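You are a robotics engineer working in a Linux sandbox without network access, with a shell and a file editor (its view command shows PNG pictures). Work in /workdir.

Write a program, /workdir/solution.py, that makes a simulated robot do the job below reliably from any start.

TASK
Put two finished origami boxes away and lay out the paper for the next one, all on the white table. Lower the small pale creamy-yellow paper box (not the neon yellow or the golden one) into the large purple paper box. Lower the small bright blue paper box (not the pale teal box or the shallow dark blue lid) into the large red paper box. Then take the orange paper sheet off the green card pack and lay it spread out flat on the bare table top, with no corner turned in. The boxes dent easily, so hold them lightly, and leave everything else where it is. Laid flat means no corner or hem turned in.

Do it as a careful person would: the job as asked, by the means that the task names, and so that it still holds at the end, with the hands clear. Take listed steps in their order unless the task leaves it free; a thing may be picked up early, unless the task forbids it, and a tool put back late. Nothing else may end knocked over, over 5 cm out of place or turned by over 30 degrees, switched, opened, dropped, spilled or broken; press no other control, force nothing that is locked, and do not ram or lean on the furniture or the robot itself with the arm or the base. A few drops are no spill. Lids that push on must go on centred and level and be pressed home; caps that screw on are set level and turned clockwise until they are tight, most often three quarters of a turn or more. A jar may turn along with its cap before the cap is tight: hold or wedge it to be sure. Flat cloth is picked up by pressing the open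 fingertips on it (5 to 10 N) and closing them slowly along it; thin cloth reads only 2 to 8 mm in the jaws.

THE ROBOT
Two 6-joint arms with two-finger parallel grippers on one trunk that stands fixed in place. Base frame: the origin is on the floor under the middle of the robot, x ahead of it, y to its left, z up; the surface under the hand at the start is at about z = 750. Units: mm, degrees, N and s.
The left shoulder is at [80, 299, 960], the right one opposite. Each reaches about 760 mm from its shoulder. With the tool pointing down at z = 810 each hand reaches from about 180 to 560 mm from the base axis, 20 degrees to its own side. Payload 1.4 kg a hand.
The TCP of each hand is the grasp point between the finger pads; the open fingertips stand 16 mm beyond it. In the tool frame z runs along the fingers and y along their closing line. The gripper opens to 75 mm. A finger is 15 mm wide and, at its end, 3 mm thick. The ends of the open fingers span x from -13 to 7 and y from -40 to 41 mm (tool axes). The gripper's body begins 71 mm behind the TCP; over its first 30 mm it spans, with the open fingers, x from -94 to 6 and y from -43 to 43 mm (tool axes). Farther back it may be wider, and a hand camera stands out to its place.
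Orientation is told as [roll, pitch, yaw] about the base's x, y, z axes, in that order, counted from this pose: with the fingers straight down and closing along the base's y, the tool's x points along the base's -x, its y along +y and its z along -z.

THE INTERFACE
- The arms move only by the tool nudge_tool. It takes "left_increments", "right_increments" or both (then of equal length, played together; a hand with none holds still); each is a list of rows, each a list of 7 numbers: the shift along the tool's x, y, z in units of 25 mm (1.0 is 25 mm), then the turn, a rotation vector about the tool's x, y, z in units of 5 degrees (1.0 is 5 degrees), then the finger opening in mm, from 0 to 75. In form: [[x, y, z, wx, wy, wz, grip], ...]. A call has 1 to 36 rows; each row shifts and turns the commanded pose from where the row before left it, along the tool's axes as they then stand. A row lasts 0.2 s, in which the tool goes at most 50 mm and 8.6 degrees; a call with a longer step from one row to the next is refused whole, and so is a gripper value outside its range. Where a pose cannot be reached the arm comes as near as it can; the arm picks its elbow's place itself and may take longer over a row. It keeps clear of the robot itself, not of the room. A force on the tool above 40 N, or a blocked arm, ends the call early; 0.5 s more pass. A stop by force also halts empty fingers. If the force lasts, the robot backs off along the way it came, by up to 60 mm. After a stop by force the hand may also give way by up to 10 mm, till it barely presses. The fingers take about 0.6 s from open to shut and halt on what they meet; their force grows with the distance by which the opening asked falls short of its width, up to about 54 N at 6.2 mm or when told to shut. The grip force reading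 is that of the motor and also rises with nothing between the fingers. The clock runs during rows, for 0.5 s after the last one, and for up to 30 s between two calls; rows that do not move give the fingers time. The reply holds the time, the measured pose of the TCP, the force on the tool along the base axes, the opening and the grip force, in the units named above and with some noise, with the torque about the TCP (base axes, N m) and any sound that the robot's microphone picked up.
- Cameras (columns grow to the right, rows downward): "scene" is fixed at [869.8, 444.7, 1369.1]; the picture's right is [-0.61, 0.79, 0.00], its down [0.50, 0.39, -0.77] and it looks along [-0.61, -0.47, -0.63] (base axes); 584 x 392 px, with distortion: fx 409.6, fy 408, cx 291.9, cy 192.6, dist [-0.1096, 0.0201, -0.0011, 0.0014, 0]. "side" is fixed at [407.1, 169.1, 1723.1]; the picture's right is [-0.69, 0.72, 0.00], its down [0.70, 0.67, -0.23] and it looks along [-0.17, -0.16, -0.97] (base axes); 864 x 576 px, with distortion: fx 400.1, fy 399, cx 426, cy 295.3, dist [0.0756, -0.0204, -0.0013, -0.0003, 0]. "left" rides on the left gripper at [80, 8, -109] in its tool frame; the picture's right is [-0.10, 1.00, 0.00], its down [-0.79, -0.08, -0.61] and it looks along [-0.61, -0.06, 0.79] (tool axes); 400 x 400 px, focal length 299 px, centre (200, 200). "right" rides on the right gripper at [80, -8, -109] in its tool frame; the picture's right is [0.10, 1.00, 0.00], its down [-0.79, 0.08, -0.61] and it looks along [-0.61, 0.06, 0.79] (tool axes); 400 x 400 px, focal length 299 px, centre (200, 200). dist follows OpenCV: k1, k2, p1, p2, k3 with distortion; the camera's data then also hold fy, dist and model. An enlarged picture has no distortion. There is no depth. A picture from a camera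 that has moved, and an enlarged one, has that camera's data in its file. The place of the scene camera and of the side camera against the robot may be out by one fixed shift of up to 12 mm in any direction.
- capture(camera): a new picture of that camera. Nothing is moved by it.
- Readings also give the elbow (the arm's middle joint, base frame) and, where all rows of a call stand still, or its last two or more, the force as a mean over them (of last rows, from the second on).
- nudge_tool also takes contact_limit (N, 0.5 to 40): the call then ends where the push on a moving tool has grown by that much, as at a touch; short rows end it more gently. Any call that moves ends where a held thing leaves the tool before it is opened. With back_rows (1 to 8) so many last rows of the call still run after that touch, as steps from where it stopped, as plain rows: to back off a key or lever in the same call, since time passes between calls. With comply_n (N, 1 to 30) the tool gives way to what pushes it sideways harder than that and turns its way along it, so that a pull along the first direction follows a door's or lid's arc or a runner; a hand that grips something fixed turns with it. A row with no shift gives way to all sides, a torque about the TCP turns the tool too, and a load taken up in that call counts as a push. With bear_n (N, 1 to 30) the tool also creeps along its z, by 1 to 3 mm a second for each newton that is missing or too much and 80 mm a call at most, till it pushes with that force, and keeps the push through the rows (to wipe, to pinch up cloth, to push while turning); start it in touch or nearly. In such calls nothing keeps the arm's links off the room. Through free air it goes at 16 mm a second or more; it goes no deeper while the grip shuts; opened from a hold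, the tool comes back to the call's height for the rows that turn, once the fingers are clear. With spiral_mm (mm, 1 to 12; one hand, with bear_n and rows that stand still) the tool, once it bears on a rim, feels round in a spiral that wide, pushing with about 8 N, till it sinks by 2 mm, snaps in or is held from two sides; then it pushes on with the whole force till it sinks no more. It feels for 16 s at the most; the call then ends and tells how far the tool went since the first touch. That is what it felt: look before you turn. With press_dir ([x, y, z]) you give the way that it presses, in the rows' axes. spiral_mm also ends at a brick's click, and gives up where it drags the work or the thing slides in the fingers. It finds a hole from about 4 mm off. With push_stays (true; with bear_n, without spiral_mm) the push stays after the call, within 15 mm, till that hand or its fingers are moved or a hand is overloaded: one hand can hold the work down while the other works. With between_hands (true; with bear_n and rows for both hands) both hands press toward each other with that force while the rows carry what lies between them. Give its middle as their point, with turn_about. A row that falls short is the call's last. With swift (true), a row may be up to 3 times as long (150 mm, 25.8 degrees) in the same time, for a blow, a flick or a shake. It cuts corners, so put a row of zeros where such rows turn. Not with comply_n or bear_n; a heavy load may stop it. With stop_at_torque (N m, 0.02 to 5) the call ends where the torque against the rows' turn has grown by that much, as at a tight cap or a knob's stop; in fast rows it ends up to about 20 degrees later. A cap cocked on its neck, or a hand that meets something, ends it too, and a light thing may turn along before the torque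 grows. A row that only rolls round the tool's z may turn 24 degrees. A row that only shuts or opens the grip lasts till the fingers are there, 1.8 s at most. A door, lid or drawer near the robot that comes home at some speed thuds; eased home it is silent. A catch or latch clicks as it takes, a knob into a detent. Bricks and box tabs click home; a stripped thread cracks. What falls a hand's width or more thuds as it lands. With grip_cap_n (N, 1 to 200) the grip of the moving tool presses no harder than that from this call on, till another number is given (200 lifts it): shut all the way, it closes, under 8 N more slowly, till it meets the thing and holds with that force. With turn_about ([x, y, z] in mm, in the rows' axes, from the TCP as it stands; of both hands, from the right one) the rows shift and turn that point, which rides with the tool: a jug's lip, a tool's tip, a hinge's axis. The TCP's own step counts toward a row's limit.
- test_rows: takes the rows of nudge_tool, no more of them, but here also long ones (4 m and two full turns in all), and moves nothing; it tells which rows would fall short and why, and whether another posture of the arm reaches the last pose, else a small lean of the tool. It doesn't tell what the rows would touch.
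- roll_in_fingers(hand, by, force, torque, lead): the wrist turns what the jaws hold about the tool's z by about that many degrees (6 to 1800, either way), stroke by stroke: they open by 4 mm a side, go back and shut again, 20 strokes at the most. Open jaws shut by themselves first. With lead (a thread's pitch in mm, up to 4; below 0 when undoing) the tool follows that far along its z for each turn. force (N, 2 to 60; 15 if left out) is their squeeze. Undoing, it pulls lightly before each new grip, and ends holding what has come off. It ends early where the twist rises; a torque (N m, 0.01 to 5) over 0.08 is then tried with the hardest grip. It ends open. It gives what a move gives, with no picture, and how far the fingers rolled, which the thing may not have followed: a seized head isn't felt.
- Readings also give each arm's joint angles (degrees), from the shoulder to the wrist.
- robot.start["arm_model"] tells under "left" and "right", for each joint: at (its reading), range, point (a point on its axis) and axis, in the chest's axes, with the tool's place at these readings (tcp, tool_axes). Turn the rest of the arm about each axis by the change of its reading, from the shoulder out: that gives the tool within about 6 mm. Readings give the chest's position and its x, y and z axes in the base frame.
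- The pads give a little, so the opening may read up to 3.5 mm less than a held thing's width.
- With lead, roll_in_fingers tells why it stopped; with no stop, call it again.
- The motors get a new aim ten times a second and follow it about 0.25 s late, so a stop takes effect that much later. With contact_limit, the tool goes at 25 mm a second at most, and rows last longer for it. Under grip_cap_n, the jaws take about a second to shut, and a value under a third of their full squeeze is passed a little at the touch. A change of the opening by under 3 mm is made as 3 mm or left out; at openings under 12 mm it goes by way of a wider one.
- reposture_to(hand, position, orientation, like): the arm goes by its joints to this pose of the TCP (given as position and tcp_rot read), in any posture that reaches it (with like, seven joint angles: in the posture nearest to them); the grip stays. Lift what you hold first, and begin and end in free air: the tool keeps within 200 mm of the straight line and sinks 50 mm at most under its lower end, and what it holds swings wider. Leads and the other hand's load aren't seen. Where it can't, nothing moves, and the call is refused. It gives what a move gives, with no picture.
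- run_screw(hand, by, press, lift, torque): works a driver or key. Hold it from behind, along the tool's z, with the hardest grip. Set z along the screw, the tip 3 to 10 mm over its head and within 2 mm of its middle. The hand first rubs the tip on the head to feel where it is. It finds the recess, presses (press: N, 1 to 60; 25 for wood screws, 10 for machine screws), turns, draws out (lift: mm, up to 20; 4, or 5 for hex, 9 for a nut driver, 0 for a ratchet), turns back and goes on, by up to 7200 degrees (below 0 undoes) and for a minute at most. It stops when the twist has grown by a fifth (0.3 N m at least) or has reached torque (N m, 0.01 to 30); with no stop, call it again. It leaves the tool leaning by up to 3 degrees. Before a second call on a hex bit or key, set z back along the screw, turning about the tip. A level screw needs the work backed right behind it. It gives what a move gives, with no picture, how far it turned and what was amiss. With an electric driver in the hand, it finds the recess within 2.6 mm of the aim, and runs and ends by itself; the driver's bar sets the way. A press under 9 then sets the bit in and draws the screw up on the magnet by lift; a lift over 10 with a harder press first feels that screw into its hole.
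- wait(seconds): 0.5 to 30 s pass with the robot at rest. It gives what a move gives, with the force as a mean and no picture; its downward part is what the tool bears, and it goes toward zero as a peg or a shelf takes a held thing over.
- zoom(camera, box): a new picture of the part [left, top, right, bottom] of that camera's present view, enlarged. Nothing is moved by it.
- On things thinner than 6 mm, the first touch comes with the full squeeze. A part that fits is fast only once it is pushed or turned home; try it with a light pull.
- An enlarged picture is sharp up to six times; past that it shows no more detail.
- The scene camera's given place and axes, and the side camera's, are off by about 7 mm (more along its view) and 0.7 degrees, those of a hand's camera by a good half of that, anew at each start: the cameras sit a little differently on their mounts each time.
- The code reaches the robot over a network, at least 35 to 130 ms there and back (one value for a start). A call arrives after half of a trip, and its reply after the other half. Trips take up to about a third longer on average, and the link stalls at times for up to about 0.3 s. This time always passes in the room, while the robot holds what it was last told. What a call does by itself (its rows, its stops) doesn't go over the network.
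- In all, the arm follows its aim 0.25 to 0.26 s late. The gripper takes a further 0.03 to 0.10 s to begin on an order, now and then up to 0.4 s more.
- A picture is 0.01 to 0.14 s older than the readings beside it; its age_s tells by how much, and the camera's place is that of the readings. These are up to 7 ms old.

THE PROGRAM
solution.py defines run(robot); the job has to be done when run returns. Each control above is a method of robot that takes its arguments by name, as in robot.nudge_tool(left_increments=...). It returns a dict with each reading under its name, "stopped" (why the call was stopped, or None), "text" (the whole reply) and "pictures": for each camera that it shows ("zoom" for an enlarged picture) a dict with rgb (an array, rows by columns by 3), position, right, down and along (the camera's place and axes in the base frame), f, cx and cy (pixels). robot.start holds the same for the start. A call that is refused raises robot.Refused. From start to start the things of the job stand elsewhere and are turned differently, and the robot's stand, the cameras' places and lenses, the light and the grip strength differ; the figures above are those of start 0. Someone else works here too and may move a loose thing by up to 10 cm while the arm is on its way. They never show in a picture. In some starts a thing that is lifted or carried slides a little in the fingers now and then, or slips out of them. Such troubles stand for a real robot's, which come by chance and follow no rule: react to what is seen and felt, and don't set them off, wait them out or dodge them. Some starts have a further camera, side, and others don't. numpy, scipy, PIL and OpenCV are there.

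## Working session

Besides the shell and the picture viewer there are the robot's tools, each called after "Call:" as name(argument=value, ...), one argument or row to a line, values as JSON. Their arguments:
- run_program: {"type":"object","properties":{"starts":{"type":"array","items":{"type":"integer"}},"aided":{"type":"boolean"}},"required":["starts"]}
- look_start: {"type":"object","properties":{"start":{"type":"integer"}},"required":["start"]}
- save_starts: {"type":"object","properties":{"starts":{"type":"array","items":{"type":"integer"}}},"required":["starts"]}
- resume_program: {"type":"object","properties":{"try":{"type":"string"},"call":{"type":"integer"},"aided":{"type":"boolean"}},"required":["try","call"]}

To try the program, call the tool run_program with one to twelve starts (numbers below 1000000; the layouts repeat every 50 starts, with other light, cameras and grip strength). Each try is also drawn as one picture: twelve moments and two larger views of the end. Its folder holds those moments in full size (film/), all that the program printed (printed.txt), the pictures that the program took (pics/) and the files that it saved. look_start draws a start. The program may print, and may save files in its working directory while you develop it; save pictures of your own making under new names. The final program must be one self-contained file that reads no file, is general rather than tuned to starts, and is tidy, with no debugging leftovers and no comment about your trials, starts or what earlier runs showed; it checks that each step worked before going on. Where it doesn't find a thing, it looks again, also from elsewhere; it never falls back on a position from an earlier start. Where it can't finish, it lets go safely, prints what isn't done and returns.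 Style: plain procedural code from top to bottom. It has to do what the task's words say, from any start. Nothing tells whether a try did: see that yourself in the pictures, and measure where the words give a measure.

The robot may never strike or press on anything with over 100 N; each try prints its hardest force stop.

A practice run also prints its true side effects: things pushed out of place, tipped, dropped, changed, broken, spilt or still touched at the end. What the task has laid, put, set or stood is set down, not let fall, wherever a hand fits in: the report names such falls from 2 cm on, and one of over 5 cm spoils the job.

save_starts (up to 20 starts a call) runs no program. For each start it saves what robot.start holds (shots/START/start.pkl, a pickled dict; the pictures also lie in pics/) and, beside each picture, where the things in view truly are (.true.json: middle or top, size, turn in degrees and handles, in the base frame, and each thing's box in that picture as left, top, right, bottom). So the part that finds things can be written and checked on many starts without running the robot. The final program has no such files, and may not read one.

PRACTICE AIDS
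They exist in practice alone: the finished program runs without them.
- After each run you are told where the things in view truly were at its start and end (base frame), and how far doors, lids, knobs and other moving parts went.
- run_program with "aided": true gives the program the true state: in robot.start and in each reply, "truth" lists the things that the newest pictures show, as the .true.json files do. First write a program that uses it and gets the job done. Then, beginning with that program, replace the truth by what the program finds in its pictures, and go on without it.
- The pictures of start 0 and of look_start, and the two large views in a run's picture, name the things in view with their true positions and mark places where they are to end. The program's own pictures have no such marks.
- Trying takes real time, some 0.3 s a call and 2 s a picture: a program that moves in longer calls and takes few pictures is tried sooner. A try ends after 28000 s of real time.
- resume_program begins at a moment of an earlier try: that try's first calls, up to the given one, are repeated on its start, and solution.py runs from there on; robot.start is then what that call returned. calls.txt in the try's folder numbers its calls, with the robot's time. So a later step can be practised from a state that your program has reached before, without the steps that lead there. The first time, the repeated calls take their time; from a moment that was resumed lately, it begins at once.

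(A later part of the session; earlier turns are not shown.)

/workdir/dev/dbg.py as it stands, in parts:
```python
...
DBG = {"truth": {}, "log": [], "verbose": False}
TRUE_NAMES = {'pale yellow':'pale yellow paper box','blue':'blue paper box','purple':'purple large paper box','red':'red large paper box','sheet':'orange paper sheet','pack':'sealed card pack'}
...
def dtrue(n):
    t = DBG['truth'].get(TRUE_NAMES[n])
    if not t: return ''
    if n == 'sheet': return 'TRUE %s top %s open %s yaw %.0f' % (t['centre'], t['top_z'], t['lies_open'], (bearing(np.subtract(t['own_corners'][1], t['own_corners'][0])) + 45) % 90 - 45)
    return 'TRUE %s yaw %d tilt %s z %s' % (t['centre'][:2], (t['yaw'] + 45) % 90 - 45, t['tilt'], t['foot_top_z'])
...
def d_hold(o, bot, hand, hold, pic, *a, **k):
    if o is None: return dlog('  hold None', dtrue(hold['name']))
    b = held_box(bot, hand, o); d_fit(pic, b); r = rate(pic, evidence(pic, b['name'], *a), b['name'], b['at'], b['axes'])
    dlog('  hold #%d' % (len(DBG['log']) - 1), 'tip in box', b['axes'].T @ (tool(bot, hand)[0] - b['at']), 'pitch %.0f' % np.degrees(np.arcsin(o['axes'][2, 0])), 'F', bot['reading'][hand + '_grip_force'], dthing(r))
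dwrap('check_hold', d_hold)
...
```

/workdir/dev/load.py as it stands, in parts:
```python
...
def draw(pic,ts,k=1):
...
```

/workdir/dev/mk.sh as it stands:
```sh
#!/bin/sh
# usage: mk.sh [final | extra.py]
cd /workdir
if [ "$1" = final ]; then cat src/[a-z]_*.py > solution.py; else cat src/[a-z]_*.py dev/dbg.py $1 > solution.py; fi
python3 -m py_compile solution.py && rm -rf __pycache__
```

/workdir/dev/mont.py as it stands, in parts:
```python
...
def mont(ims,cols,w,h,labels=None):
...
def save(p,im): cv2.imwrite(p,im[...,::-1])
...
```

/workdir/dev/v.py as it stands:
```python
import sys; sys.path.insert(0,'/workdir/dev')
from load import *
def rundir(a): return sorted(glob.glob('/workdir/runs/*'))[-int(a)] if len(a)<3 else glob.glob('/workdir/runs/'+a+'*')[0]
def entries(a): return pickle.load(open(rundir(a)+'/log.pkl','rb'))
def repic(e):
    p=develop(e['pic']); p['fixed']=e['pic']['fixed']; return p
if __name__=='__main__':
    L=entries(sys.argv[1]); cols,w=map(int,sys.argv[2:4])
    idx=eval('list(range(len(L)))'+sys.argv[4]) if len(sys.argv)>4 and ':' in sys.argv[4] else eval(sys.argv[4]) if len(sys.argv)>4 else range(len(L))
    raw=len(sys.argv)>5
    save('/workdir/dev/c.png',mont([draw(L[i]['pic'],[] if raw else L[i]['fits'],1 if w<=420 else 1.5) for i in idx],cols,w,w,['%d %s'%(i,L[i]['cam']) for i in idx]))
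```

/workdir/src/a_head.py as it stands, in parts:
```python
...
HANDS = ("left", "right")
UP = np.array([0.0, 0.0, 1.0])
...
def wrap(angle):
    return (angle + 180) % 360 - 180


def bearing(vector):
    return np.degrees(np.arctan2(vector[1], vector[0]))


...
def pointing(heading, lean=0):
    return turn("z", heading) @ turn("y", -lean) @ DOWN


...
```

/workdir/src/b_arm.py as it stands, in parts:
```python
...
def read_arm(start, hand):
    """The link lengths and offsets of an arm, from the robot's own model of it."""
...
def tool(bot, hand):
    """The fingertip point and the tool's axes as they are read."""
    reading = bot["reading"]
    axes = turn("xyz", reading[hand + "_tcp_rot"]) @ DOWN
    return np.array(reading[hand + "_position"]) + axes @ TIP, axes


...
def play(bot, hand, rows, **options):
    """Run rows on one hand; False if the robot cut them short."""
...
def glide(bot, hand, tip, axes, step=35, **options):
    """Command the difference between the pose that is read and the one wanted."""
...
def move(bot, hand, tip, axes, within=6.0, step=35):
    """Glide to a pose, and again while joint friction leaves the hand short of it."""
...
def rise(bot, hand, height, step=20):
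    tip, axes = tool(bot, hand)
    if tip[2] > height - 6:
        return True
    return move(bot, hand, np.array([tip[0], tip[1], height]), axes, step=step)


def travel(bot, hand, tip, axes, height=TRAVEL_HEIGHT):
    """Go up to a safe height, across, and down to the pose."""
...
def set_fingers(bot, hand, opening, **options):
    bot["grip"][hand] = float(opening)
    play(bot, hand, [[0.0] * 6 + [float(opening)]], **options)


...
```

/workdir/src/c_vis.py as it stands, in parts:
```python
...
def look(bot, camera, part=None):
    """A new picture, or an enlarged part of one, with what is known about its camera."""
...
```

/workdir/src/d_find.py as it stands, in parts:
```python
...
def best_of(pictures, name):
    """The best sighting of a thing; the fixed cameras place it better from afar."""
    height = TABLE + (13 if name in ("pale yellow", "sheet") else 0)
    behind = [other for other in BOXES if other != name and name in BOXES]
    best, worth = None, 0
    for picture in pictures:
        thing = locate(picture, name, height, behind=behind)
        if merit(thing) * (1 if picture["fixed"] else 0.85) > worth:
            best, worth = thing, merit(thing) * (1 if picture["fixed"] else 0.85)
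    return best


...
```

```bash
cd /workdir; grep -v "fingers" runs/016_start11/dbg.txt | sed -n '1,400p' | awk -F'[[|]' '$2<84' | grep -v "move.*\] $" | cut -c1-215 | sed 's/pale yellow/PY/g; s/tip in box//; s/ z \[/ [/'; python3 dev/v.py 016_start11 6 225 '[0:36]'
```

```text
[0|None] mount {'left': array([ 3.1, -1.2, -1.7]), 'right': array([-7.7,  2.3,  4.8])}
[4|9.1] find purple [ 388.6 -114.3  753.6] yaw -26 up [-0.1 -0.1] m 0.94 s 0.98 TRUE [395.0, -115.0] yaw -26 tilt 0 [750.0, 786.0]
[4|9.1] find PY [ 549.4 -297.5  763.4] yaw -20 up [-0.   0.1] m 0.93 s 0.93 TRUE [554.0, -297.0] yaw -20 tilt 0 [775.0, 801.0]
[4|9.1] PLAN PY right h -20 side -1 lean 12 cost 0.06 ('purple', array([ 388.6, -114.3,  753.6]))
[6|14.1]   follow #2 PY [ 547.9 -293.8  765.1] yaw -20 up [1.  1.6] m 0.97 s 0.96 TRUE [554.0, -297.0] yaw -20 tilt 0 [775.0, 801.0]
[9|17.9]   follow #3 PY [ 551.7 -295.3  766.4] yaw -20 up [2.6 1.8] m 0.98 s 0.94 TRUE [554.0, -297.0] yaw -20 tilt 0 [775.0, 801.0]
[11|19.7]   follow #4 PY [ 552.2 -295.5  767.1] yaw -20 up [3.8 1.4] m 0.98 s 0.90 TRUE [554.0, -297.0] yaw -20 tilt 0 [775.0, 801.0]
[13|21.5]   follow #5 PY [ 553.1 -296.8  768.7] yaw -19 up [5. 1.] m 0.96 s 0.77 TRUE [554.0, -297.0] yaw -20 tilt 0 [775.0, 801.0]
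[13|21.5] APPROACH True True
[17|27.0]   hold #6  [ -2.5 -27.1   7. ] pitch 17 F 0.6 PY [ 555.9 -296.3  818.6] yaw -19 up [5.3 0.9] m 0.97 s 0.81 TRUE [555.0, -296.0] yaw -20 tilt 2 [823.0, 851.0]
[17|27.0] LIFT ok
[19|31.9]   hold None TRUE [399.0, -125.0] yaw -27 tilt 40 [750.0, 806.0]
[19|31.9] LOWER False SLIPPED
[29|47.6] find purple [ 390.8 -109.4  745. ] yaw -26 up [ 0.9 -0.3] m 0.90 s 0.46 TRUE [395.0, -115.0] yaw -26 tilt 0 [750.0, 786.0]
[31|47.6]   follow #14 purple [ 402.4 -114.7  746.7] yaw -26 up [-0.3 -0.1] m 0.97 s 0.55 TRUE [395.0, -115.0] yaw -26 tilt 0 [750.0, 786.0]
[31|47.6] INSIDE False TRUE [399.0, -125.0] yaw -27 tilt 40 [750.0, 806.0] TRUE [395.0, -115.0] yaw -26 tilt 0 z [750.0, 786.0]
[31|47.6]   follow #14 purple [ 388.4 -114.8  754.8] yaw -26 up [0.3 0.2] m 0.92 s 0.46 TRUE [395.0, -115.0] yaw -26 tilt 0 [750.0, 786.0]
[31|47.6] INSIDE True TRUE [399.0, -125.0] yaw -27 tilt 40 [750.0, 806.0] TRUE [395.0, -115.0] yaw -26 tilt 0 z [750.0, 786.0]
[34|58.8]   follow #15 purple [ 385.6 -118.8  746.9] yaw -26 up [1.8 0.6] m 0.92 s 0.41 TRUE [395.0, -115.0] yaw -26 tilt 0 [750.0, 786.0]
[34|58.8] INSIDE False TRUE [399.0, -125.0] yaw -27 tilt 40 [750.0, 806.0] TRUE [395.0, -115.0] yaw -26 tilt 0 z [750.0, 786.0]
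[38|75.4]   follow #16 purple [ 391.2 -126.2  747.6] yaw -26 up [1.4 0.1] m 0.91 s 0.38 TRUE [395.0, -115.0] yaw -26 tilt 0 [750.0, 786.0]
[38|75.4] INSIDE None TRUE [399.0, -125.0] yaw -27 tilt 40 [750.0, 806.0] TRUE [395.0, -115.0] yaw -26 tilt 0 z [750.0, 786.0]
[38|75.4] STOWED False
[38|75.4] find PY [ 392.8 -122.   763. ] yaw -27 up [ 0. -0.] m 0.95 s 0.84 TRUE [399.0, -125.0] yaw -27 tilt 40 [750.0, 806.0]
[38|75.4] PLAN PY right h 63 side -1 lean 0 cost 0.00 ('purple', array([ 390.8, -109.4,  745. ]))
[41|80.2]   follow #17 PY [ 395.6 -130.9  763. ] yaw -27 up [-0. -0.] m 0.95 s 0.80 TRUE [399.0, -125.0] yaw -27 tilt 40 [750.0, 806.0]
[44|84.2]   follow #18 PY [ 397.1 -131.7  763. ] yaw -27 up [ 0. -0.] m 0.95 s 0.71 TRUE [399.0, -125.0] yaw -27 tilt 40 [750.0, 806.0]
[46|85.8]   follow #19 PY [ 397.1 -131.7  763. ] yaw -25 up [-0. -0.] m 1.00 s 0.60 TRUE [399.0, -126.0] yaw -26 tilt 0 [751.0, 777.0]
[48|87.7]   follow #20 PY [ 398.1 -132.1  762.9] yaw -24 up [-0. -0.] m 0.99 s 0.46 TRUE [399.0, -126.0] yaw -26 tilt 0 [751.0, 777.0]
[48|87.7] APPROACH True True
[52|92.6]   hold #21  [-22.  -28.1  16.2] pitch 29 F 5.7 PY [ 400.  -122.6  801.9] yaw -24 up [11.4 25.4] m 0.89 s 0.76 TRUE [399.0, -125.0] yaw -27 tilt 2 [803.0, 830.0]
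[52|92.6] LIFT ok
[54|95.8]   hold #22  [-23.8 -28.6  17.9] pitch 29 F 5.4 PY [ 381.9 -127.3  815.5] yaw -26 up [ 0.9 -0.1] m 0.89 s 0.78 TRUE [377.0, -140.0] yaw -29 tilt 29 [807.0, 856.0]
[54|95.8]   follow #22 purple [403.3 -62.7 745.4] yaw -28 up [ 1.2 -0.7] m 0.82 s 0.47 TRUE [372.0, -130.0] yaw -30 tilt 29 [800.0, 873.0]
[54|95.8] LOWER False held
[56|97.3]   hold #23  [-25.9 -28.6  19. ] pitch 28 F 5.4 PY [390.6 -82.2 817.8] yaw -27 up [ 0.7 -2.2] m 0.89 s 0.78 TRUE [385.0, -97.0] yaw -31 tilt 30 [810.0, 859.0]
[56|97.3]   follow #23 None
[56|97.3] LOWER False held
[60|99.2]   hold #26  [-27.5 -28.8  20.7] pitch 27 F 5.6 PY [364.7 -83.5 816.1] yaw -29 up [-0.  -0.6] m 0.89 s 0.79 TRUE [357.0, -99.0] yaw -34 tilt 28 [810.0, 860.0]
[60|99.2]   follow #26 None
[60|99.2] LOWER False held
[62|100.4]   hold #27  [-29.1 -28.4  21.8] pitch 27 F 5.1 PY [363.5 -82.7 820.3] yaw -29 up [-0.3 -0.7] m 0.89 s 0.80 TRUE [355.0, -98.0] yaw -34 tilt 28 [814.0, 865.0]
[62|100.4]   follow #27 None
[62|100.4] LOWER False held
[64|106.2]   hold #28  [-29.5 -29.2  23.4] pitch 26 F 5.2 PY [442.9  48.  823. ] yaw 0 up [-1.1 -0.8] m 0.90 s 0.81 TRUE [418.0, 53.0] yaw -6 tilt 28 [817.0, 868.0]
[67|109.9]   hold #29  [-31.5 -28.8  24.6] pitch 25 F 4.9 PY [467.5  48.5 802.2] yaw 1 up [-0.4 -0.8] m 0.90 s 0.81 TRUE [441.0, 54.0] yaw -6 tilt 27 [798.0, 847.0]
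[70|112.2]   hold None TRUE [441.0, 52.0] yaw -7 tilt 27 [793.0, 842.0]
[70|112.2] LOWER False SLIPPED
[81|131.4] find purple [454.4  64.7 746. ] yaw -7 up [ 0.5 -1.9] m 0.90 s 0.51 TRUE [458.0, 59.0] yaw -7 tilt 0 [750.0, 786.0]
[83|131.4]   follow #37 purple [464.7  58.8 745.7] yaw -7 up [ 0.1 -0.7] m 0.92 s 0.54 TRUE [458.0, 59.0] yaw -7 tilt 0 [750.0, 786.0]
[83|131.4] INSIDE True TRUE [449.0, 51.0] yaw -7 tilt 0 [751.0, 777.0] TRUE [458.0, 59.0] yaw -7 tilt 0 z [750.0, 786.0]
[83|131.4]   follow #37 purple [452.5  60.9 747.9] yaw -7 up [ 1.  -1.5] m 0.97 s 0.33 TRUE [458.0, 59.0] yaw -7 tilt 0 [750.0, 786.0]
[83|131.4] INSIDE None TRUE [449.0, 51.0] yaw -7 tilt 0 [751.0, 777.0] TRUE [458.0, 59.0] yaw -7 tilt 0 z [750.0, 786.0]
[83|131.4] STOWED True
[83|131.4] === STOW PY True
```

View /workdir/dev/c.png

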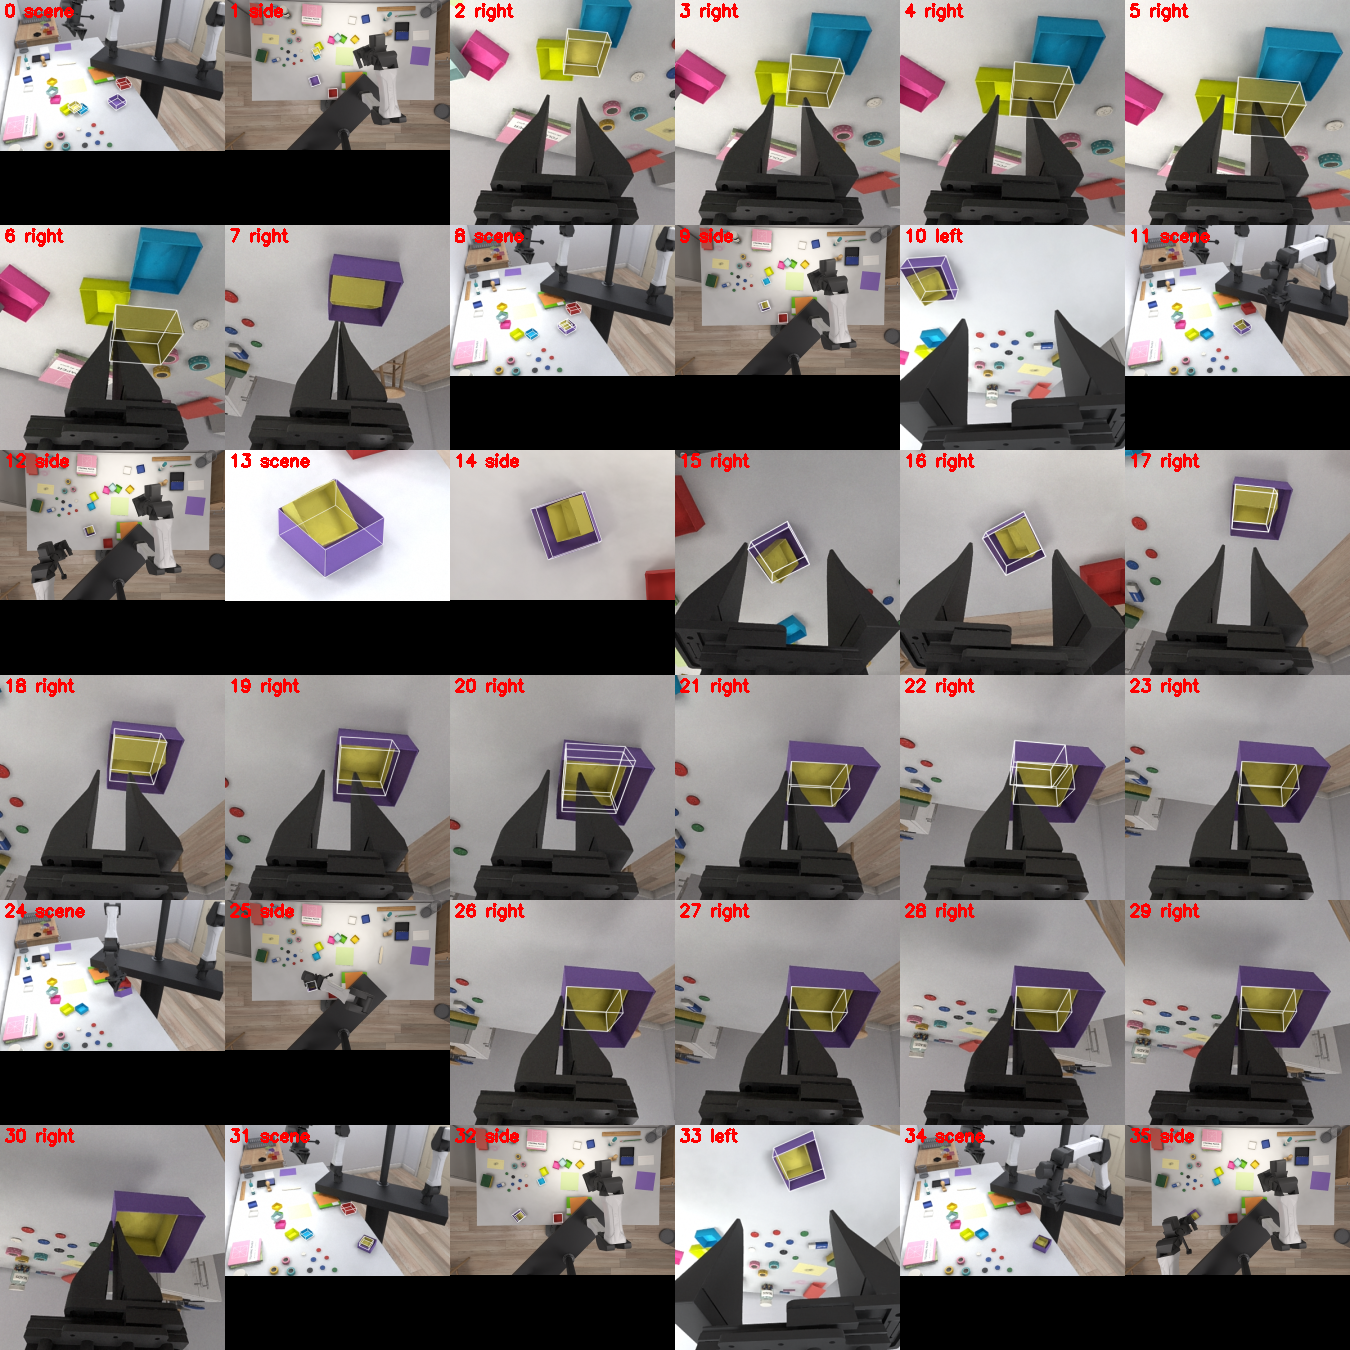

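```bash
cd /workdir; grep -h "direct\|again\|ramp\|cap" runs/010_start0/printed.txt | cut -c1-330; grep fingers runs/016_start11/dbg.txt | head -24 | tr -s ' ' | tr '\n' ';'; echo; grep -h -i "grip\|cap" runs/009_start0/printed.txt runs/008_start0/printed.txt | cut -c1-200 | head -30
```

```text
direct 1.1 [(0.6, 53.6), (0.6, 53.9), (0.6, 53.5), (0.6, 53.8), (0.6, 54.2), (0.6, 54.0)]
direct 1.3 [(0.6, 53.3), (0.6, 54.0), (0.6, 54.1), (0.6, 54.0), (0.6, 54.0), (0.6, 53.9)]
direct 1.5 [(1.7, 2.1), (1.7, 2.1), (1.7, 1.7), (1.7, 2.2), (1.7, 2.5), (1.7, 1.9)]
direct 1.8 [(1.7, 1.8), (1.7, 2.4), (1.7, 2.2), (1.7, 1.4), (1.7, 1.9), (1.7, 2.1)]
again [(1.7, 2.1), (1.7, 2.1), (1.7, 1.7), (1.7, 2.1), (1.7, 2.2), (1.7, 1.5)]
ramp 1.1 [(0.6, 53.9), (0.6, 53.2), (0.6, 53.5), (0.6, 54.0), (0.6, 54.6)]
ramp 1.4 [(0.6, 54.4), (0.6, 53.7), (0.6, 53.9), (0.6, 54.4), (0.6, 54.4)]
cap 1 [[(0.8, 33.6), (0.8, 33.7)], [(0.8, 29.7), (0.8, 30.6)], [(0.6, 54.2), (0.6, 54.3)]]
cap 5 [[(0.6, 53.8), (0.6, 54.1)], [(0.8, 27.2), (0.8, 27.2)], [(0.8, 28.7), (0.8, 28.9)]]
cap 10 [[(0.6, 53.5), (0.6, 53.9)], [(0.6, 53.9), (0.6, 54.1)], [(0.8, 32.3), (0.8, 31.6)]]
[14|23.3] fingers 1.5 2.1 1.3;[20|32.9] fingers 6.5 5.5 0.0;[22|36.8] fingers 26 25.6 0.1;[49|88.7] fingers 1.5 2.7 7.5;[71|113.4] fingers 6.5 6.3 0.0;[74|118.8] fingers 26 26.2 0.0;[96|152.4] fingers 1.5 2.7 11.3;[112|174.2] fingers 6.5 6.7 0.0;[114|178.1] fingers 26 25.6 0.1;
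shut 3 cap 200 t 8.1 p [603.1, 203.9, 797.6] err [ 0.4 -0.5  3.6] rerr [-0.5 -0.1 -0. ] F [-0.26, 0.25, 0.76] g 2.5 0.1 q [11.8, 61.8, 0.0, 53.1, 44.4, 104.2, 34.2]  
shut 2 cap 200 t 11.6 p [603.0, 203.9, 797.4] err [ 0.3 -0.5  3.4] rerr [-0.5 -0.1 -0. ] F [0.29, 0.2, 0.85] g 2.8 0.1 q [11.8, 61.8, 0.0, 53.1, 44.4, 104.3, 34.2]  
shut 1.5 cap 200 t 19.6 p [602.9, 203.8, 797.2] err [ 0.2 -0.6  3.2] rerr [-0.5 -0.1 -0.1] F [-0.91, 0.42, 0.73] g 1.7 0.6 q [11.8, 61.8, 0.0, 53.2, 44.4, 104.3, 34.2]  
shut 1 cap 200 t 23.1 p [602.7, 203.5, 797.1] err [ 0.  -0.9  3.1] rerr [-0.5 -0.1 -0.1] F [-0.19, 0.34, 0.64] g 0.6 53.4 q [11.8, 61.8, 0.0, 53.2, 44.4, 104.3, 34.2]  
shut 0.6 cap 200 t 26.5 p [602.8, 203.8, 797.0] err [ 0.1 -0.6  3. ] rerr [-0.4 -0.1 -0.1] F [-4.75, 1.23, -0.14] g 0.6 54.2 q [11.8, 61.8, 0.0, 53.2, 44.4, 104.3, 34.2]  
shut 0.3 cap 200 t 30.4 p [602.8, 204.3, 797.4] err [ 0.1 -0.1  3.4] rerr [-0.5 -0.1 -0. ] F [-1.4, 0.35, 0.01] g 0.6 53.8 q [11.8, 61.8, 0.0, 53.1, 44.4, 104.2, 34.3]  
shut 3 cap 3 t 34.5 p [602.8, 204.3, 797.3] err [ 0.1 -0.1  3.3] rerr [-0.5 -0.1 -0. ] F [-0.59, 0.3, -0.13] g 2.2 0.1 q [11.8, 61.8, 0.0, 53.2, 44.4, 104.2, 34.2]  
shut 2 cap 3 t 37.7 p [602.8, 204.2, 797.3] err [ 0.1 -0.2  3.3] rerr [-0.5 -0.1 -0. ] F [-1.52, 0.48, -0.06] g 1.7 1.6 q [11.8, 61.8, 0.0, 53.2, 44.4, 104.3, 34.3]  
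shut 1.5 cap 3 t 41.7 p [602.8, 204.2, 797.3] err [ 0.1 -0.2  3.3] rerr [-0.5 -0.1 -0. ] F [-0.1, 0.13, -0.08] g 2.2 0.1 q [11.8, 61.8, 0.0, 53.2, 44.4, 104.2, 34.2]  
shut 1 cap 3 t 45.1 p [602.8, 204.2, 797.3] err [ 0.1 -0.2  3.3] rerr [-0.5 -0.1 -0. ] F [-1.6, 0.54, 0.06] g 1.4 5.9 q [11.8, 61.8, 0.0, 53.2, 44.4, 104.3, 34.3]  
shut 0.6 cap 3 t 48.6 p [602.8, 204.1, 797.3] err [ 0.1 -0.3  3.3] rerr [-0.5 -0.1 -0. ] F [-0.28, 0.02, -0.19] g 0.6 54.0 q [11.8, 61.8, 0.0, 53.2, 44.4, 104.2, 34.2]  
shut 0.3 cap 3 t 52.2 p [602.8, 204.7, 797.0] err [0.1 0.3 3. ] rerr [-0.5 -0.  -0. ] F [2.26, -0.63, 0.05] g 0.6 53.6 q [11.7, 61.8, 0.0, 53.2, 44.4, 104.2, 34.2]  
```

```bash
cd /workdir; cat > dev/e9.py <<'E'

def dev_run(robot):
    start = robot.start
    bot = {"robot": robot, "reading": start, "things": {}, "arm": {h: read_arm(start, h) for h in HANDS}, "grip": {"left": 75., "right": 26.}, "mount": {h: np.zeros(3) for h in HANDS}}
    h = "right"
    def show(s):
        look(bot, h); r = bot["reading"]; print(s, tool(bot, h)[0], r[h + "_grip_width"], r[h + "_grip_force"], dtrue("pale yellow"))
    for k in range(5):
        set_fingers(bot, h, 1.5); print(bot["reading"][h + "_grip_width"], bot["reading"][h + "_grip_force"])
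        if bot["reading"][h + "_grip_force"] > 2.5: break
        set_fingers(bot, h, 13)
    else: set_fingers(bot, h, 0, grip_cap_n=3)
    tip, axes = tool(bot, h)
    rise(bot, h, tip[2] + 48, step=10); show("up")
    print(move(bot, h, np.array([375, -140, 830.]), axes), bot["reading"]["stopped"]); show("across")
    print(move(bot, h, np.array([480, -240, 830.]), axes), bot["reading"]["stopped"]); show("back")
E
sh dev/mk.sh dev/e9.py; grep "^\[1[789]|" runs/016_start11/dbg.txt | cut -c1-200; cat runs/016_start11/printed.txt
```

```text
[17|27.0]   hold #6 tip in box [ -2.5 -27.1   7. ] pitch 17 F 0.6 pale yellow [ 555.9 -296.3  818.6] yaw -19 up [5.3 0.9] m 0.97 s 0.81 TRUE [555.0, -296.0] yaw -20 tilt 2 z [823.0, 851.0]
[17|27.0] LIFT ok
[18|31.9]     move r [ 403.8 -140.7  830.1] err [ 3.7 -1.6  2.6] [1.1 0.  0.5] 
[19|31.9]   hold None TRUE [399.0, -125.0] yaw -27 tilt 40 z [750.0, 806.0]
[19|31.9] LOWER False SLIPPED
The box has slipped out of the fingers.
The box has slipped out of the fingers.
Not done: the orange sheet does not lie flat on the bare table.
```

Call:
resume_program(
  try="016_start11",
  call=13,
  aided=true,
)

```text
start 11: the program ran to its end; ended at 50 s after 19 calls; force stops 0; side effects: box pale yellow is still touched; picture: runs/017_start11/film.png
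truly, at the start (base frame, mm): pale yellow paper box middle [554.0, -297.0, 788.0], turned -110.0 degrees; purple large paper box middle [395.0, -115.0, 768.0], turned 154.0 degrees; blue paper box middle [530.0, -271.0, 763.0], turned -109.0 degrees; red large paper box middle [218.0, -150.0, 768.0], turned -41.0 degrees; orange paper sheet middle [163.0, -346.0, 763.0], its own corners [[155.0, -241.0, 763.0], [57.0, -354.0, 763.0], [170.0, -452.0, 763.0], [269.0, -339.0, 763.0]], 100% lying open; white craft table top [311.0, -382.0, 750.0], turned -135.0 degrees; sealed card pack middle [163.0, -346.0, 756.0], turned -135.0 degrees; pale green paper sheet middle [367.0, -438.0, 751.0], its own corners [[372.0, -332.0, 752.0], [262.0, -434.0, 754.0], [363.0, -544.0, 750.0], [473.0, -443.0, 750.0]], 100% lying open; pale teal paper box middle [511.0, -494.0, 788.0], turned -93.0 degrees; golden yellow paper box middle [405.0, -592.0, 763.0], turned -180.0 degrees; green paper box middle [478.0, -524.0, 763.0], turned -166.0 degrees; bone folder middle [159.0, -661.0, 753.0], turned -51.0 degrees; hot pink paper box middle [536.0, -452.0, 763.0], turned -152.0 degrees; neon yellow paper box middle [571.0, -342.0, 763.0], turned -107.0 degrees; coat button middle [594.0, -155.0, 752.0], turned -106.0 degrees; coat button middle [619.0, -95.0, 752.0], turned -69.0 degrees
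truly, at the end (base frame, mm): pale yellow paper box middle [489.0, -213.0, 841.0], turned -110.0 degrees; purple large paper box middle [395.0, -115.0, 768.0], turned 154.0 degrees; blue paper box middle [530.0, -270.0, 763.0], turned -110.0 degrees; red large paper box middle [218.0, -150.0, 768.0], turned -41.0 degrees; orange paper sheet middle [163.0, -346.0, 763.0], its own corners [[155.0, -241.0, 763.0], [57.0, -354.0, 763.0], [170.0, -452.0, 763.0], [269.0, -339.0, 763.0]], 100% lying open; coat button middle [594.0, -155.0, 752.0], turned -106.0 degrees; neon yellow paper box middle [571.0, -342.0, 763.0], turned -107.0 degrees; coat button middle [651.0, -212.0, 752.0], turned -48.0 degrees; coat button middle [619.0, -95.0, 752.0], turned -69.0 degrees; coat button middle [658.0, -148.0, 752.0], turned -122.0 degrees; hot pink paper box middle [536.0, -452.0, 763.0], turned -152.0 degrees; pale green paper sheet middle [367.0, -438.0, 751.0], its own corners [[372.0, -332.0, 752.0], [262.0, -434.0, 754.0], [363.0, -544.0, 750.0], [473.0, -443.0, 750.0]], 100% lying open; pale teal paper box middle [511.0, -494.0, 788.0], turned -93.0 degrees; coat button middle [679.0, -85.0, 752.0], turned -85.0 degrees; paper tape roll middle [728.0, -261.0, 757.0], turned -115.0 degrees; coat button middle [718.0, -131.0, 752.0], turned -101.0 degrees
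2.1 0.9
2.1 0.6
2.1 0.2
2.1 0.1
1.9 0.5
up [ 547.2 -320.6  826.8] 0.8 54.0 TRUE [556.0, -295.0] yaw -20 tilt 1 z [824.0, 850.0]
True None
across [ 378.9 -141.8  831.9] 0.8 54.3 TRUE [388.0, -112.0] yaw -20 tilt 0 z [829.0, 855.0]
True None
back [ 479.9 -240.4  830.3] 0.8 54.3 TRUE [489.0, -213.0] yaw -20 tilt 1 z [828.0, 854.0]
```

```bash
cd /workdir; cat > dev/e9.py <<'E'

def dev_run(robot):
    h = "right"
    def G(gs, **k):
        r = robot.nudge_tool(**{h + "_increments": [[0, 0, 0, 0, 0, 0, g] for g in gs]}, **k); return (r[h + "_grip_width"], r[h + "_grip_force"])
    for cap in (200, 3, 6):
        for g in (1.5, 1.4, 1.2, 1.0, 0.8):
            if cap == 200 and g < 1.4: continue
            out = []
            for k in range(3):
                G([9]); out.append(G([g], grip_cap_n=cap))
            print("cap", cap, "g", g, out, "later", G([g] * 3))
    for seq in ([5, 1.5], [4.6, 1.5], [20, 1.5], [1.5] * 6):
        out = []
        for k in range(3):
            G([9], grip_cap_n=200); out.append(G(seq))
        print(seq, out)
    for k in range(3):
        print("from shut", G([0]), G([1.5]), G([1.5]))
E
sh dev/mk.sh dev/e9.py
```

```text
(no output)
```

Call:
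resume_program(
  try="016_start11",
  call=13,
)

```text
start 11: the program ran to its end; ended at 159 s after 117 calls; force stops 0; side effects: box pale yellow is still touched; picture: runs/018_start11/film.png
truly, at the start (base frame, mm): pale yellow paper box middle [554.0, -297.0, 788.0], turned -110.0 degrees; purple large paper box middle [395.0, -115.0, 768.0], turned 154.0 degrees; blue paper box middle [530.0, -271.0, 763.0], turned -109.0 degrees; red large paper box middle [218.0, -150.0, 768.0], turned -41.0 degrees; orange paper sheet middle [163.0, -346.0, 763.0], its own corners [[155.0, -241.0, 763.0], [57.0, -354.0, 763.0], [170.0, -452.0, 763.0], [269.0, -339.0, 763.0]], 100% lying open; white craft table top [311.0, -382.0, 750.0], turned -135.0 degrees; sealed card pack middle [163.0, -346.0, 756.0], turned -135.0 degrees; pale green paper sheet middle [367.0, -438.0, 751.0], its own corners [[372.0, -332.0, 752.0], [262.0, -434.0, 754.0], [363.0, -544.0, 750.0], [473.0, -443.0, 750.0]], 100% lying open; pale teal paper box middle [511.0, -494.0, 788.0], turned -93.0 degrees; golden yellow paper box middle [405.0, -592.0, 763.0], turned -180.0 degrees; green paper box middle [478.0, -524.0, 763.0], turned -166.0 degrees; bone folder middle [159.0, -661.0, 753.0], turned -51.0 degrees; hot pink paper box middle [536.0, -452.0, 763.0], turned -152.0 degrees; neon yellow paper box middle [571.0, -342.0, 763.0], turned -107.0 degrees; coat button middle [594.0, -155.0, 752.0], turned -106.0 degrees; coat button middle [619.0, -95.0, 752.0], turned -69.0 degrees
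truly, at the end (base frame, mm): pale yellow paper box middle [556.0, -297.0, 788.0], turned -110.0 degrees; purple large paper box middle [395.0, -115.0, 768.0], turned 154.0 degrees; blue paper box middle [537.0, -261.0, 763.0], turned -108.0 degrees; red large paper box middle [218.0, -150.0, 768.0], turned -41.0 degrees; orange paper sheet middle [163.0, -346.0, 763.0], its own corners [[155.0, -241.0, 763.0], [57.0, -354.0, 763.0], [170.0, -452.0, 763.0], [269.0, -339.0, 763.0]], 100% lying open; white craft table top [311.0, -382.0, 750.0], turned -135.0 degrees; neon yellow paper box middle [578.0, -337.0, 763.0], turned -108.0 degrees; hot pink paper box middle [536.0, -452.0, 763.0], turned -152.0 degrees; coat button middle [651.0, -212.0, 752.0], turned -48.0 degrees; coat button middle [594.0, -155.0, 752.0], turned -106.0 degrees; pale teal paper box middle [511.0, -494.0, 788.0], turned -93.0 degrees; paper tape roll middle [728.0, -261.0, 757.0], turned -115.0 degrees; coat button middle [658.0, -148.0, 752.0], turned -122.0 degrees; pale green paper sheet middle [367.0, -438.0, 751.0], its own corners [[372.0, -332.0, 752.0], [262.0, -434.0, 754.0], [363.0, -544.0, 750.0], [473.0, -443.0, 750.0]], 100% lying open; green paper box middle [478.0, -524.0, 763.0], turned -166.0 degrees; coat button middle [619.0, -95.0, 752.0], turned -69.0 degrees
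cap 200 g 1.5 [(1.7, 2.1), (1.7, 2.3), (1.7, 3.0)] later (1.7, 2.5)
cap 200 g 1.4 [(0.8, 53.2), (0.8, 52.8), (0.8, 52.6)] later (0.8, 53.0)
cap 3 g 1.5 [(1.7, 1.5), (1.9, 0.4), (1.9, 1.1)] later (1.9, 0.9)
cap 3 g 1.4 [(0.8, 52.8), (0.8, 53.8), (0.8, 54.3)] later (0.8, 54.1)
cap 3 g 1.2 [(0.8, 53.8), (0.8, 53.6), (0.8, 54.1)] later (0.8, 53.7)
cap 3 g 1.0 [(0.8, 53.7), (0.8, 54.0), (0.8, 54.3)] later (0.8, 53.7)
cap 3 g 0.8 [(0.8, 54.2), (0.8, 54.4), (0.8, 54.1)] later (0.8, 53.5)
cap 6 g 1.5 [(2.7, 0.0), (2.5, 1.0), (2.1, 0.5)] later (2.1, 0.7)
cap 6 g 1.4 [(0.8, 47.3), (0.6, 54.0), (0.6, 54.2)] later (0.6, 54.0)
cap 6 g 1.2 [(0.6, 54.0), (0.6, 54.1), (0.6, 54.8)] later (0.6, 54.4)
cap 6 g 1.0 [(0.6, 53.4), (0.6, 53.8), (0.6, 54.2)] later (0.6, 53.7)
cap 6 g 0.8 [(0.6, 54.2), (0.6, 53.7), (0.6, 53.8)] later (0.6, 54.1)
[5, 1.5] [(10.1, 0.1), (10.3, 0.0), (1.7, 3.8)]
[4.6, 1.5] [(11.0, 1.7), (2.1, 2.2), (10.6, 0.1)]
[20, 1.5] [(1.7, 6.0), (1.5, 6.3), (1.7, 3.6)]
[1.5, 1.5, 1.5, 1.5, 1.5, 1.5] [(1.7, 4.9), (1.7, 5.0), (1.7, 5.1)]
from shut (1.5, 4.9) (1.5, 5.4) (1.5, 5.1)
from shut (1.5, 5.0) (1.5, 4.9) (1.5, 4.6)
from shut (1.5, 5.2) (1.5, 4.9) (1.5, 5.2)
```

```bash
cd /workdir; cat > dev/e9.py <<'E'

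def dev_run(robot):
    h = "right" if robot.start["right_grip_width"] < 40 else "left"
    def G(gs, **k):
        r = robot.nudge_tool(**{h + "_increments": [[0, 0, 0, 0, 0, 0, g] for g in gs]}, **k); return (r[h + "_grip_width"], r[h + "_grip_force"])
    for wide, seq in ((26, [1.5] * 6), (9, [1.5] * 6), (9, [1.5] * 2), (9, [1.5]), (14, [1.5] * 6), (6, [1.5] * 6), (9, [1.5] * 6)):
        out = []
        for k in range(3):
            G([wide]); out.append(G(seq))
        print(wide, len(seq), out)
    print("from shut", G([0]), G([1.5]), G([1.5]))
E
sh dev/mk.sh dev/e9.py
```

```text
(no output)
```

Call:
resume_program(
  try="016_start11",
  call=13,
)

```text
start 11: the program ran to its end; ended at 112 s after 45 calls; force stops 0; side effects: box pale yellow is still touched; picture: runs/019_start11/film.png
truly, at the start (base frame, mm): pale yellow paper box middle [554.0, -297.0, 788.0], turned -110.0 degrees; purple large paper box middle [395.0, -115.0, 768.0], turned 154.0 degrees; blue paper box middle [530.0, -271.0, 763.0], turned -109.0 degrees; red large paper box middle [218.0, -150.0, 768.0], turned -41.0 degrees; orange paper sheet middle [163.0, -346.0, 763.0], its own corners [[155.0, -241.0, 763.0], [57.0, -354.0, 763.0], [170.0, -452.0, 763.0], [269.0, -339.0, 763.0]], 100% lying open; white craft table top [311.0, -382.0, 750.0], turned -135.0 degrees; sealed card pack middle [163.0, -346.0, 756.0], turned -135.0 degrees; pale green paper sheet middle [367.0, -438.0, 751.0], its own corners [[372.0, -332.0, 752.0], [262.0, -434.0, 754.0], [363.0, -544.0, 750.0], [473.0, -443.0, 750.0]], 100% lying open; pale teal paper box middle [511.0, -494.0, 788.0], turned -93.0 degrees; golden yellow paper box middle [405.0, -592.0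, 763.0], turned -180.0 degrees; green paper box middle [478.0, -524.0, 763.0], turned -166.0 degrees; bone folder middle [159.0, -661.0, 753.0], turned -51.0 degrees; hot pink paper box middle [536.0, -452.0, 763.0], turned -152.0 degrees; neon yellow paper box middle [571.0, -342.0, 763.0], turned -107.0 degrees; coat button middle [594.0, -155.0, 752.0], turned -106.0 degrees; coat button middle [619.0, -95.0, 752.0], turned -69.0 degrees
truly, at the end (base frame, mm): pale yellow paper box middle [554.0, -296.0, 788.0], turned -110.0 degrees; purple large paper box middle [395.0, -115.0, 768.0], turned 154.0 degrees; blue paper box middle [531.0, -268.0, 763.0], turned -110.0 degrees; red large paper box middle [218.0, -150.0, 768.0], turned -41.0 degrees; orange paper sheet middle [163.0, -346.0, 763.0], its own corners [[155.0, -241.0, 763.0], [57.0, -354.0, 763.0], [170.0, -452.0, 763.0], [269.0, -339.0, 763.0]], 100% lying open; white craft table top [311.0, -382.0, 750.0], turned -135.0 degrees; neon yellow paper box middle [572.0, -340.0, 763.0], turned -107.0 degrees; hot pink paper box middle [536.0, -452.0, 763.0], turned -152.0 degrees; coat button middle [651.0, -212.0, 752.0], turned -48.0 degrees; coat button middle [594.0, -155.0, 752.0], turned -106.0 degrees; pale teal paper box middle [511.0, -494.0, 788.0], turned -93.0 degrees; paper tape roll middle [728.0, -261.0, 757.0], turned -115.0 degrees; coat button middle [658.0, -148.0, 752.0], turned -122.0 degrees; pale green paper sheet middle [367.0, -438.0, 751.0], its own corners [[372.0, -332.0, 752.0], [262.0, -434.0, 754.0], [363.0, -544.0, 750.0], [473.0, -443.0, 750.0]], 100% lying open; green paper box middle [478.0, -524.0, 763.0], turned -166.0 degrees; coat button middle [619.0, -95.0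, 752.0], turned -69.0 degrees
26 6 [(2.1, 0.8), (2.1, 0.1), (1.9, 1.4)]
9 6 [(1.7, 1.8), (1.7, 2.2), (1.7, 3.2)]
9 2 [(1.7, 3.9), (1.5, 4.8), (1.5, 5.4)]
9 1 [(2.5, 0.0), (1.9, 0.7), (1.7, 1.3)]
14 6 [(1.9, 1.4), (1.9, 0.7), (2.1, 0.5)]
6 6 [(2.1, 0.9), (1.7, 2.1), (1.5, 5.7)]
9 6 [(1.5, 5.7), (2.5, 0.0), (1.7, 1.5)]
from shut (1.7, 2.2) (1.7, 2.2) (1.7, 2.0)
```

Call:
resume_program(
  try="016_start1",
  call=21,
)

```text
start 1: the program ran to its end; ended at 88 s after 45 calls; force stops 0; side effects: box pale yellow is still touched; picture: runs/020_start1/film.png
truly, at the start (base frame, mm): pale yellow paper box middle [652.0, 231.0, 788.0], turned -65.0 degrees; purple large paper box middle [369.0, 316.0, 768.0], turned -97.0 degrees; blue paper box middle [616.0, 233.0, 763.0], turned -64.0 degrees; red large paper box middle [471.0, 191.0, 768.0], turned -146.0 degrees; orange paper sheet middle [410.0, -80.0, 763.0], its own corners [[330.0, -10.0, 763.0], [340.0, -160.0, 763.0], [490.0, -150.0, 763.0], [480.0, 0.0, 763.0]], 100% lying open; white craft table top [540.0, 0.0, 750.0], turned -90.0 degrees; sealed card pack middle [410.0, -80.0, 756.0], turned -90.0 degrees; coat button middle [555.0, 420.0, 752.0], turned -24.0 degrees; coat button middle [580.0, 360.0, 752.0], turned -61.0 degrees; pale green paper sheet middle [620.0, 0.0, 751.0], its own corners [[548.0, 78.0, 752.0], [542.0, -72.0, 754.0], [691.0, -78.0, 750.0], [698.0, 72.0, 750.0]], 100% lying open; coat button middle [540.0, 500.0, 752.0], turned -19.0 degrees
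truly, at the end (base frame, mm): pale yellow paper box middle [655.0, 234.0, 788.0], turned -63.0 degrees; purple large paper box middle [369.0, 316.0, 768.0], turned -97.0 degrees; blue paper box middle [614.0, 233.0, 763.0], turned -65.0 degrees; red large paper box middle [471.0, 191.0, 768.0], turned -146.0 degrees; orange paper sheet middle [410.0, -80.0, 763.0], its own corners [[330.0, -10.0, 763.0], [340.0, -160.0, 763.0], [490.0, -150.0, 763.0], [480.0, 0.0, 763.0]], 100% lying open; white craft table top [540.0, 0.0, 750.0], turned -90.0 degrees; neon yellow paper box middle [698.0, 209.0, 763.0], turned -65.0 degrees; coat button middle [660.0, 360.0, 752.0], turned -3.0 degrees; coat button middle [580.0, 360.0, 752.0], turned -61.0 degrees; coat button middle [620.0, 410.0, 752.0], turned -77.0 degrees; paper tape roll middle [750.0, 380.0, 757.0], turned -70.0 degrees; hot pink paper box middle [748.0, 109.0, 763.0], turned -107.0 degrees; coat button middle [650.0, 465.0, 752.0], turned -56.0 degrees; paper tape roll middle [735.0, 450.0, 757.0], turned -50.0 degrees; pale teal paper box middle [761.0, 62.0, 788.0], turned -48.0 degrees; paper tape roll middle [810.0, 420.0, 757.0], turned -30.0 degrees
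26 6 [(1.6, 0.0), (1.4, 1.6), (1.3, 2.8)]
9 6 [(1.3, 1.6), (1.4, 0.5), (1.6, 0.0)]
9 2 [(2.5, 0.0), (1.3, 1.5), (1.4, 0.5)]
9 1 [(1.8, 0.0), (1.4, 1.3), (1.6, 0.0)]
14 6 [(1.3, 0.9), (1.3, 2.9), (1.3, 4.1)]
6 6 [(2.0, 0.5), (1.3, 2.5), (2.0, 0.0)]
9 6 [(1.3, 2.0), (1.4, 0.4), (1.4, 0.0)]
from shut (0.4, 52.5) (1.3, 3.0) (1.3, 2.7)
```

```bash
cd /workdir; cat > dev/e9.py <<'E'

def dev_run(robot):
    start = robot.start
    bot = {"robot": robot, "reading": start, "things": {}, "arm": {h: read_arm(start, h) for h in HANDS}, "grip": {"left": 26., "right": 16.}, "mount": {h: np.zeros(3) for h in HANDS}}
    h = "right"
    def state():
        look(bot, "side"); t = DBG["truth"][TRUE_NAMES["sheet"]]
        return np.array(t["centre"]), bearing(np.subtract(t['own_corners'][1], t['own_corners'][0])), t["top_z"]
    c, y, _ = state(); sign = -1
    for g, heading in ((8, -45), (8, -45), (30, -45), (30, -45), (46, -45), (46, -45), (46, 0), (46, -90)):
        axes = pointing(heading); p = np.array([c[0] + 20, c[1], 750])
        bot["grip"][h] = float(g)
        travel(bot, h, p + UP * 14, axes, 800)
        still = [[0.0] * 6 + [float(g)]] * 10; zs = [tool(bot, h)[0][2]]
        for k in range(3):
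            play(bot, h, still, bear_n=2); zs.append(tool(bot, h)[0][2])
        t0 = tool(bot, h)[0]
        for k in (1, 2, 2):
            tip, turned = tool(bot, h)
            glide(bot, h, np.array([p[0], p[1] + sign * 50 * k, tip[2]]), turned, 12, bear_n=2)
        t1 = tool(bot, h)[0]; rot = bot["reading"][h + "_tcp_rot"]
        rise(bot, h, 790, step=10)
        c2, y2, top = state()
        print(g, heading, "z", np.array(zs), "tip moved", (t1 - t0)[:2], "sheet moved", (c2 - c)[:2], "turned %.1f" % wrap(y2 - y), "top", top, rot)
        c, y = c2, y2; sign = -sign
E
sh dev/mk.sh dev/e9.py
```

```text
(no output)
```

Call:
resume_program(
  try="016_start1",
  call=141,
  aided=true,
)

```text
start 1: the program ran to its end; ended at 381 s after 103 calls; force stops 0; side effects: none; picture: runs/021_start1/film.png
truly, at the start (base frame, mm): pale yellow paper box middle [652.0, 231.0, 788.0], turned -65.0 degrees; purple large paper box middle [369.0, 316.0, 768.0], turned -97.0 degrees; blue paper box middle [616.0, 233.0, 763.0], turned -64.0 degrees; red large paper box middle [471.0, 191.0, 768.0], turned -146.0 degrees; orange paper sheet middle [410.0, -80.0, 763.0], its own corners [[330.0, -10.0, 763.0], [340.0, -160.0, 763.0], [490.0, -150.0, 763.0], [480.0, 0.0, 763.0]], 100% lying open; white craft table top [540.0, 0.0, 750.0], turned -90.0 degrees; sealed card pack middle [410.0, -80.0, 756.0], turned -90.0 degrees; coat button middle [555.0, 420.0, 752.0], turned -24.0 degrees; coat button middle [580.0, 360.0, 752.0], turned -61.0 degrees; pale green paper sheet middle [620.0, 0.0, 751.0], its own corners [[548.0, 78.0, 752.0], [542.0, -72.0, 754.0], [691.0, -78.0, 750.0], [698.0, 72.0, 750.0]], 100% lying open; coat button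 middle [540.0, 500.0, 752.0], turned -19.0 degrees
truly, at the end (base frame, mm): pale yellow paper box middle [364.0, 316.0, 764.0], turned -9.0 degrees; purple large paper box middle [360.0, 314.0, 768.0], turned -103.0 degrees; blue paper box middle [465.0, 196.0, 764.0], turned -53.0 degrees; red large paper box middle [465.0, 197.0, 768.0], turned -147.0 degrees; orange paper sheet middle [363.0, -386.0, 751.0], its own corners [[306.0, -297.0, 752.0], [274.0, -443.0, 750.0], [421.0, -475.0, 750.0], [452.0, -328.0, 752.0]], 100% lying open; white craft table top [540.0, 0.0, 750.0], turned -90.0 degrees; bone folder middle [630.0, -305.0, 753.0], turned -6.0 degrees; sealed card pack middle [410.0, -80.0, 756.0], turned -90.0 degrees; purple paper sheet middle [620.0, -630.0, 750.0], its own corners [[553.0, -548.0, 750.0], [538.0, -697.0, 750.0], [687.0, -712.0, 750.0], [702.0, -563.0, 750.0]], 100% lying open; ink pad middle [784.0, -470.0, 757.0], turned -90.0 degrees; rubber stamp middle [800.0, -350.0, 789.0], turned -80.0 degrees; coat button middle [540.0, 500.0, 752.0], turned -19.0 degrees; coat button middle [555.0, 420.0, 752.0], turned -24.0 degrees; pale green paper sheet middle [620.0, 0.0, 751.0], its own corners [[548.0, 78.0, 752.0], [542.0, -72.0, 754.0], [691.0, -78.0, 750.0], [698.0, 72.0, 750.0]], 100% lying open
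8 -45 z [766.4 750.3 750.1 750.1] tip moved [ -5.2 -99.1] sheet moved [ -5. -96.] turned -0.5 top 755.0 [1.1, 0.2, -44.9]
8 -45 z [761.9 750.8 750.8 750.8] tip moved [  0.5 102. ] sheet moved [ -2. 102.] turned 0.4 top 755.0 [-0.2, -1.4, -45.0]
30 -45 z [763.1 750.5 750.3 750.2] tip moved [  0.  -99.7] sheet moved [  1. -99.] turned -0.3 top 755.0 [0.6, 0.7, -45.2]
30 -45 z [761.5 750.9 750.8 750.7] tip moved [  1.1 101.7] sheet moved [ -1. 101.] turned 0.3 top 755.0 [0.2, -1.1, -45.3]
46 -45 z [763.5 750.5 750.2 750.2] tip moved [ -0.2 -99.4] sheet moved [ -2. -97.] turned 0.4 top 755.0 [0.5, 0.8, -45.1]
46 -45 z [763.4 750.8 750.7 750.7] tip moved [  1.1 101.7] sheet moved [ -4. 103.] turned 0.1 top 755.0 [0.3, -1.2, -45.0]
46 0 z [763.3 750.3 750.1 750.1] tip moved [   0.9 -101. ] sheet moved [  0. -97.] turned 0.0 top 755.0 [-0.2, 0.0, 0.3]
46 -90 z [762.8 751.1 750.9 750.9] tip moved [  1.7 101.5] sheet moved [ -4. 100.] turned -0.1 top 755.0 [1.6, -0.5, -90.9]
```

```bash
cd /workdir; python3 - <<'E'
import sys; sys.path.insert(0,'/workdir/dev')
from v import *
L=entries('016_start1/'[:-1]+'')
L=pickle.load(open('runs/016_start1/log.pkl','rb'))
print([(i,L[i]['cam'],L[i]['pic']['rgb'].shape) for i in (33,34,38,39,43,44)])
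ims=[draw(L[i]['pic'],L[i]['fits']) for i in (35,38,40,44)]
for i in (39,44):
    (b,t),sheet,pack=L[i]['map']; im=np.zeros((*b.shape,3),np.uint8); im[b]=(90,200,90); im[t]=(200,0,0); ims.append(np.ascontiguousarray(im[::-1,::-1]))
save('dev/c.png',mont(ims,3,450,450,list('abcdef')))
E
```

```text
[(33, 'scene', (391, 584, 3)), (34, 'side', (576, 864, 3)), (38, 'scene', (391, 584, 3)), (39, 'side', (576, 864, 3)), (43, 'scene', (391, 584, 3)), (44, 'side', (576, 864, 3))]
```

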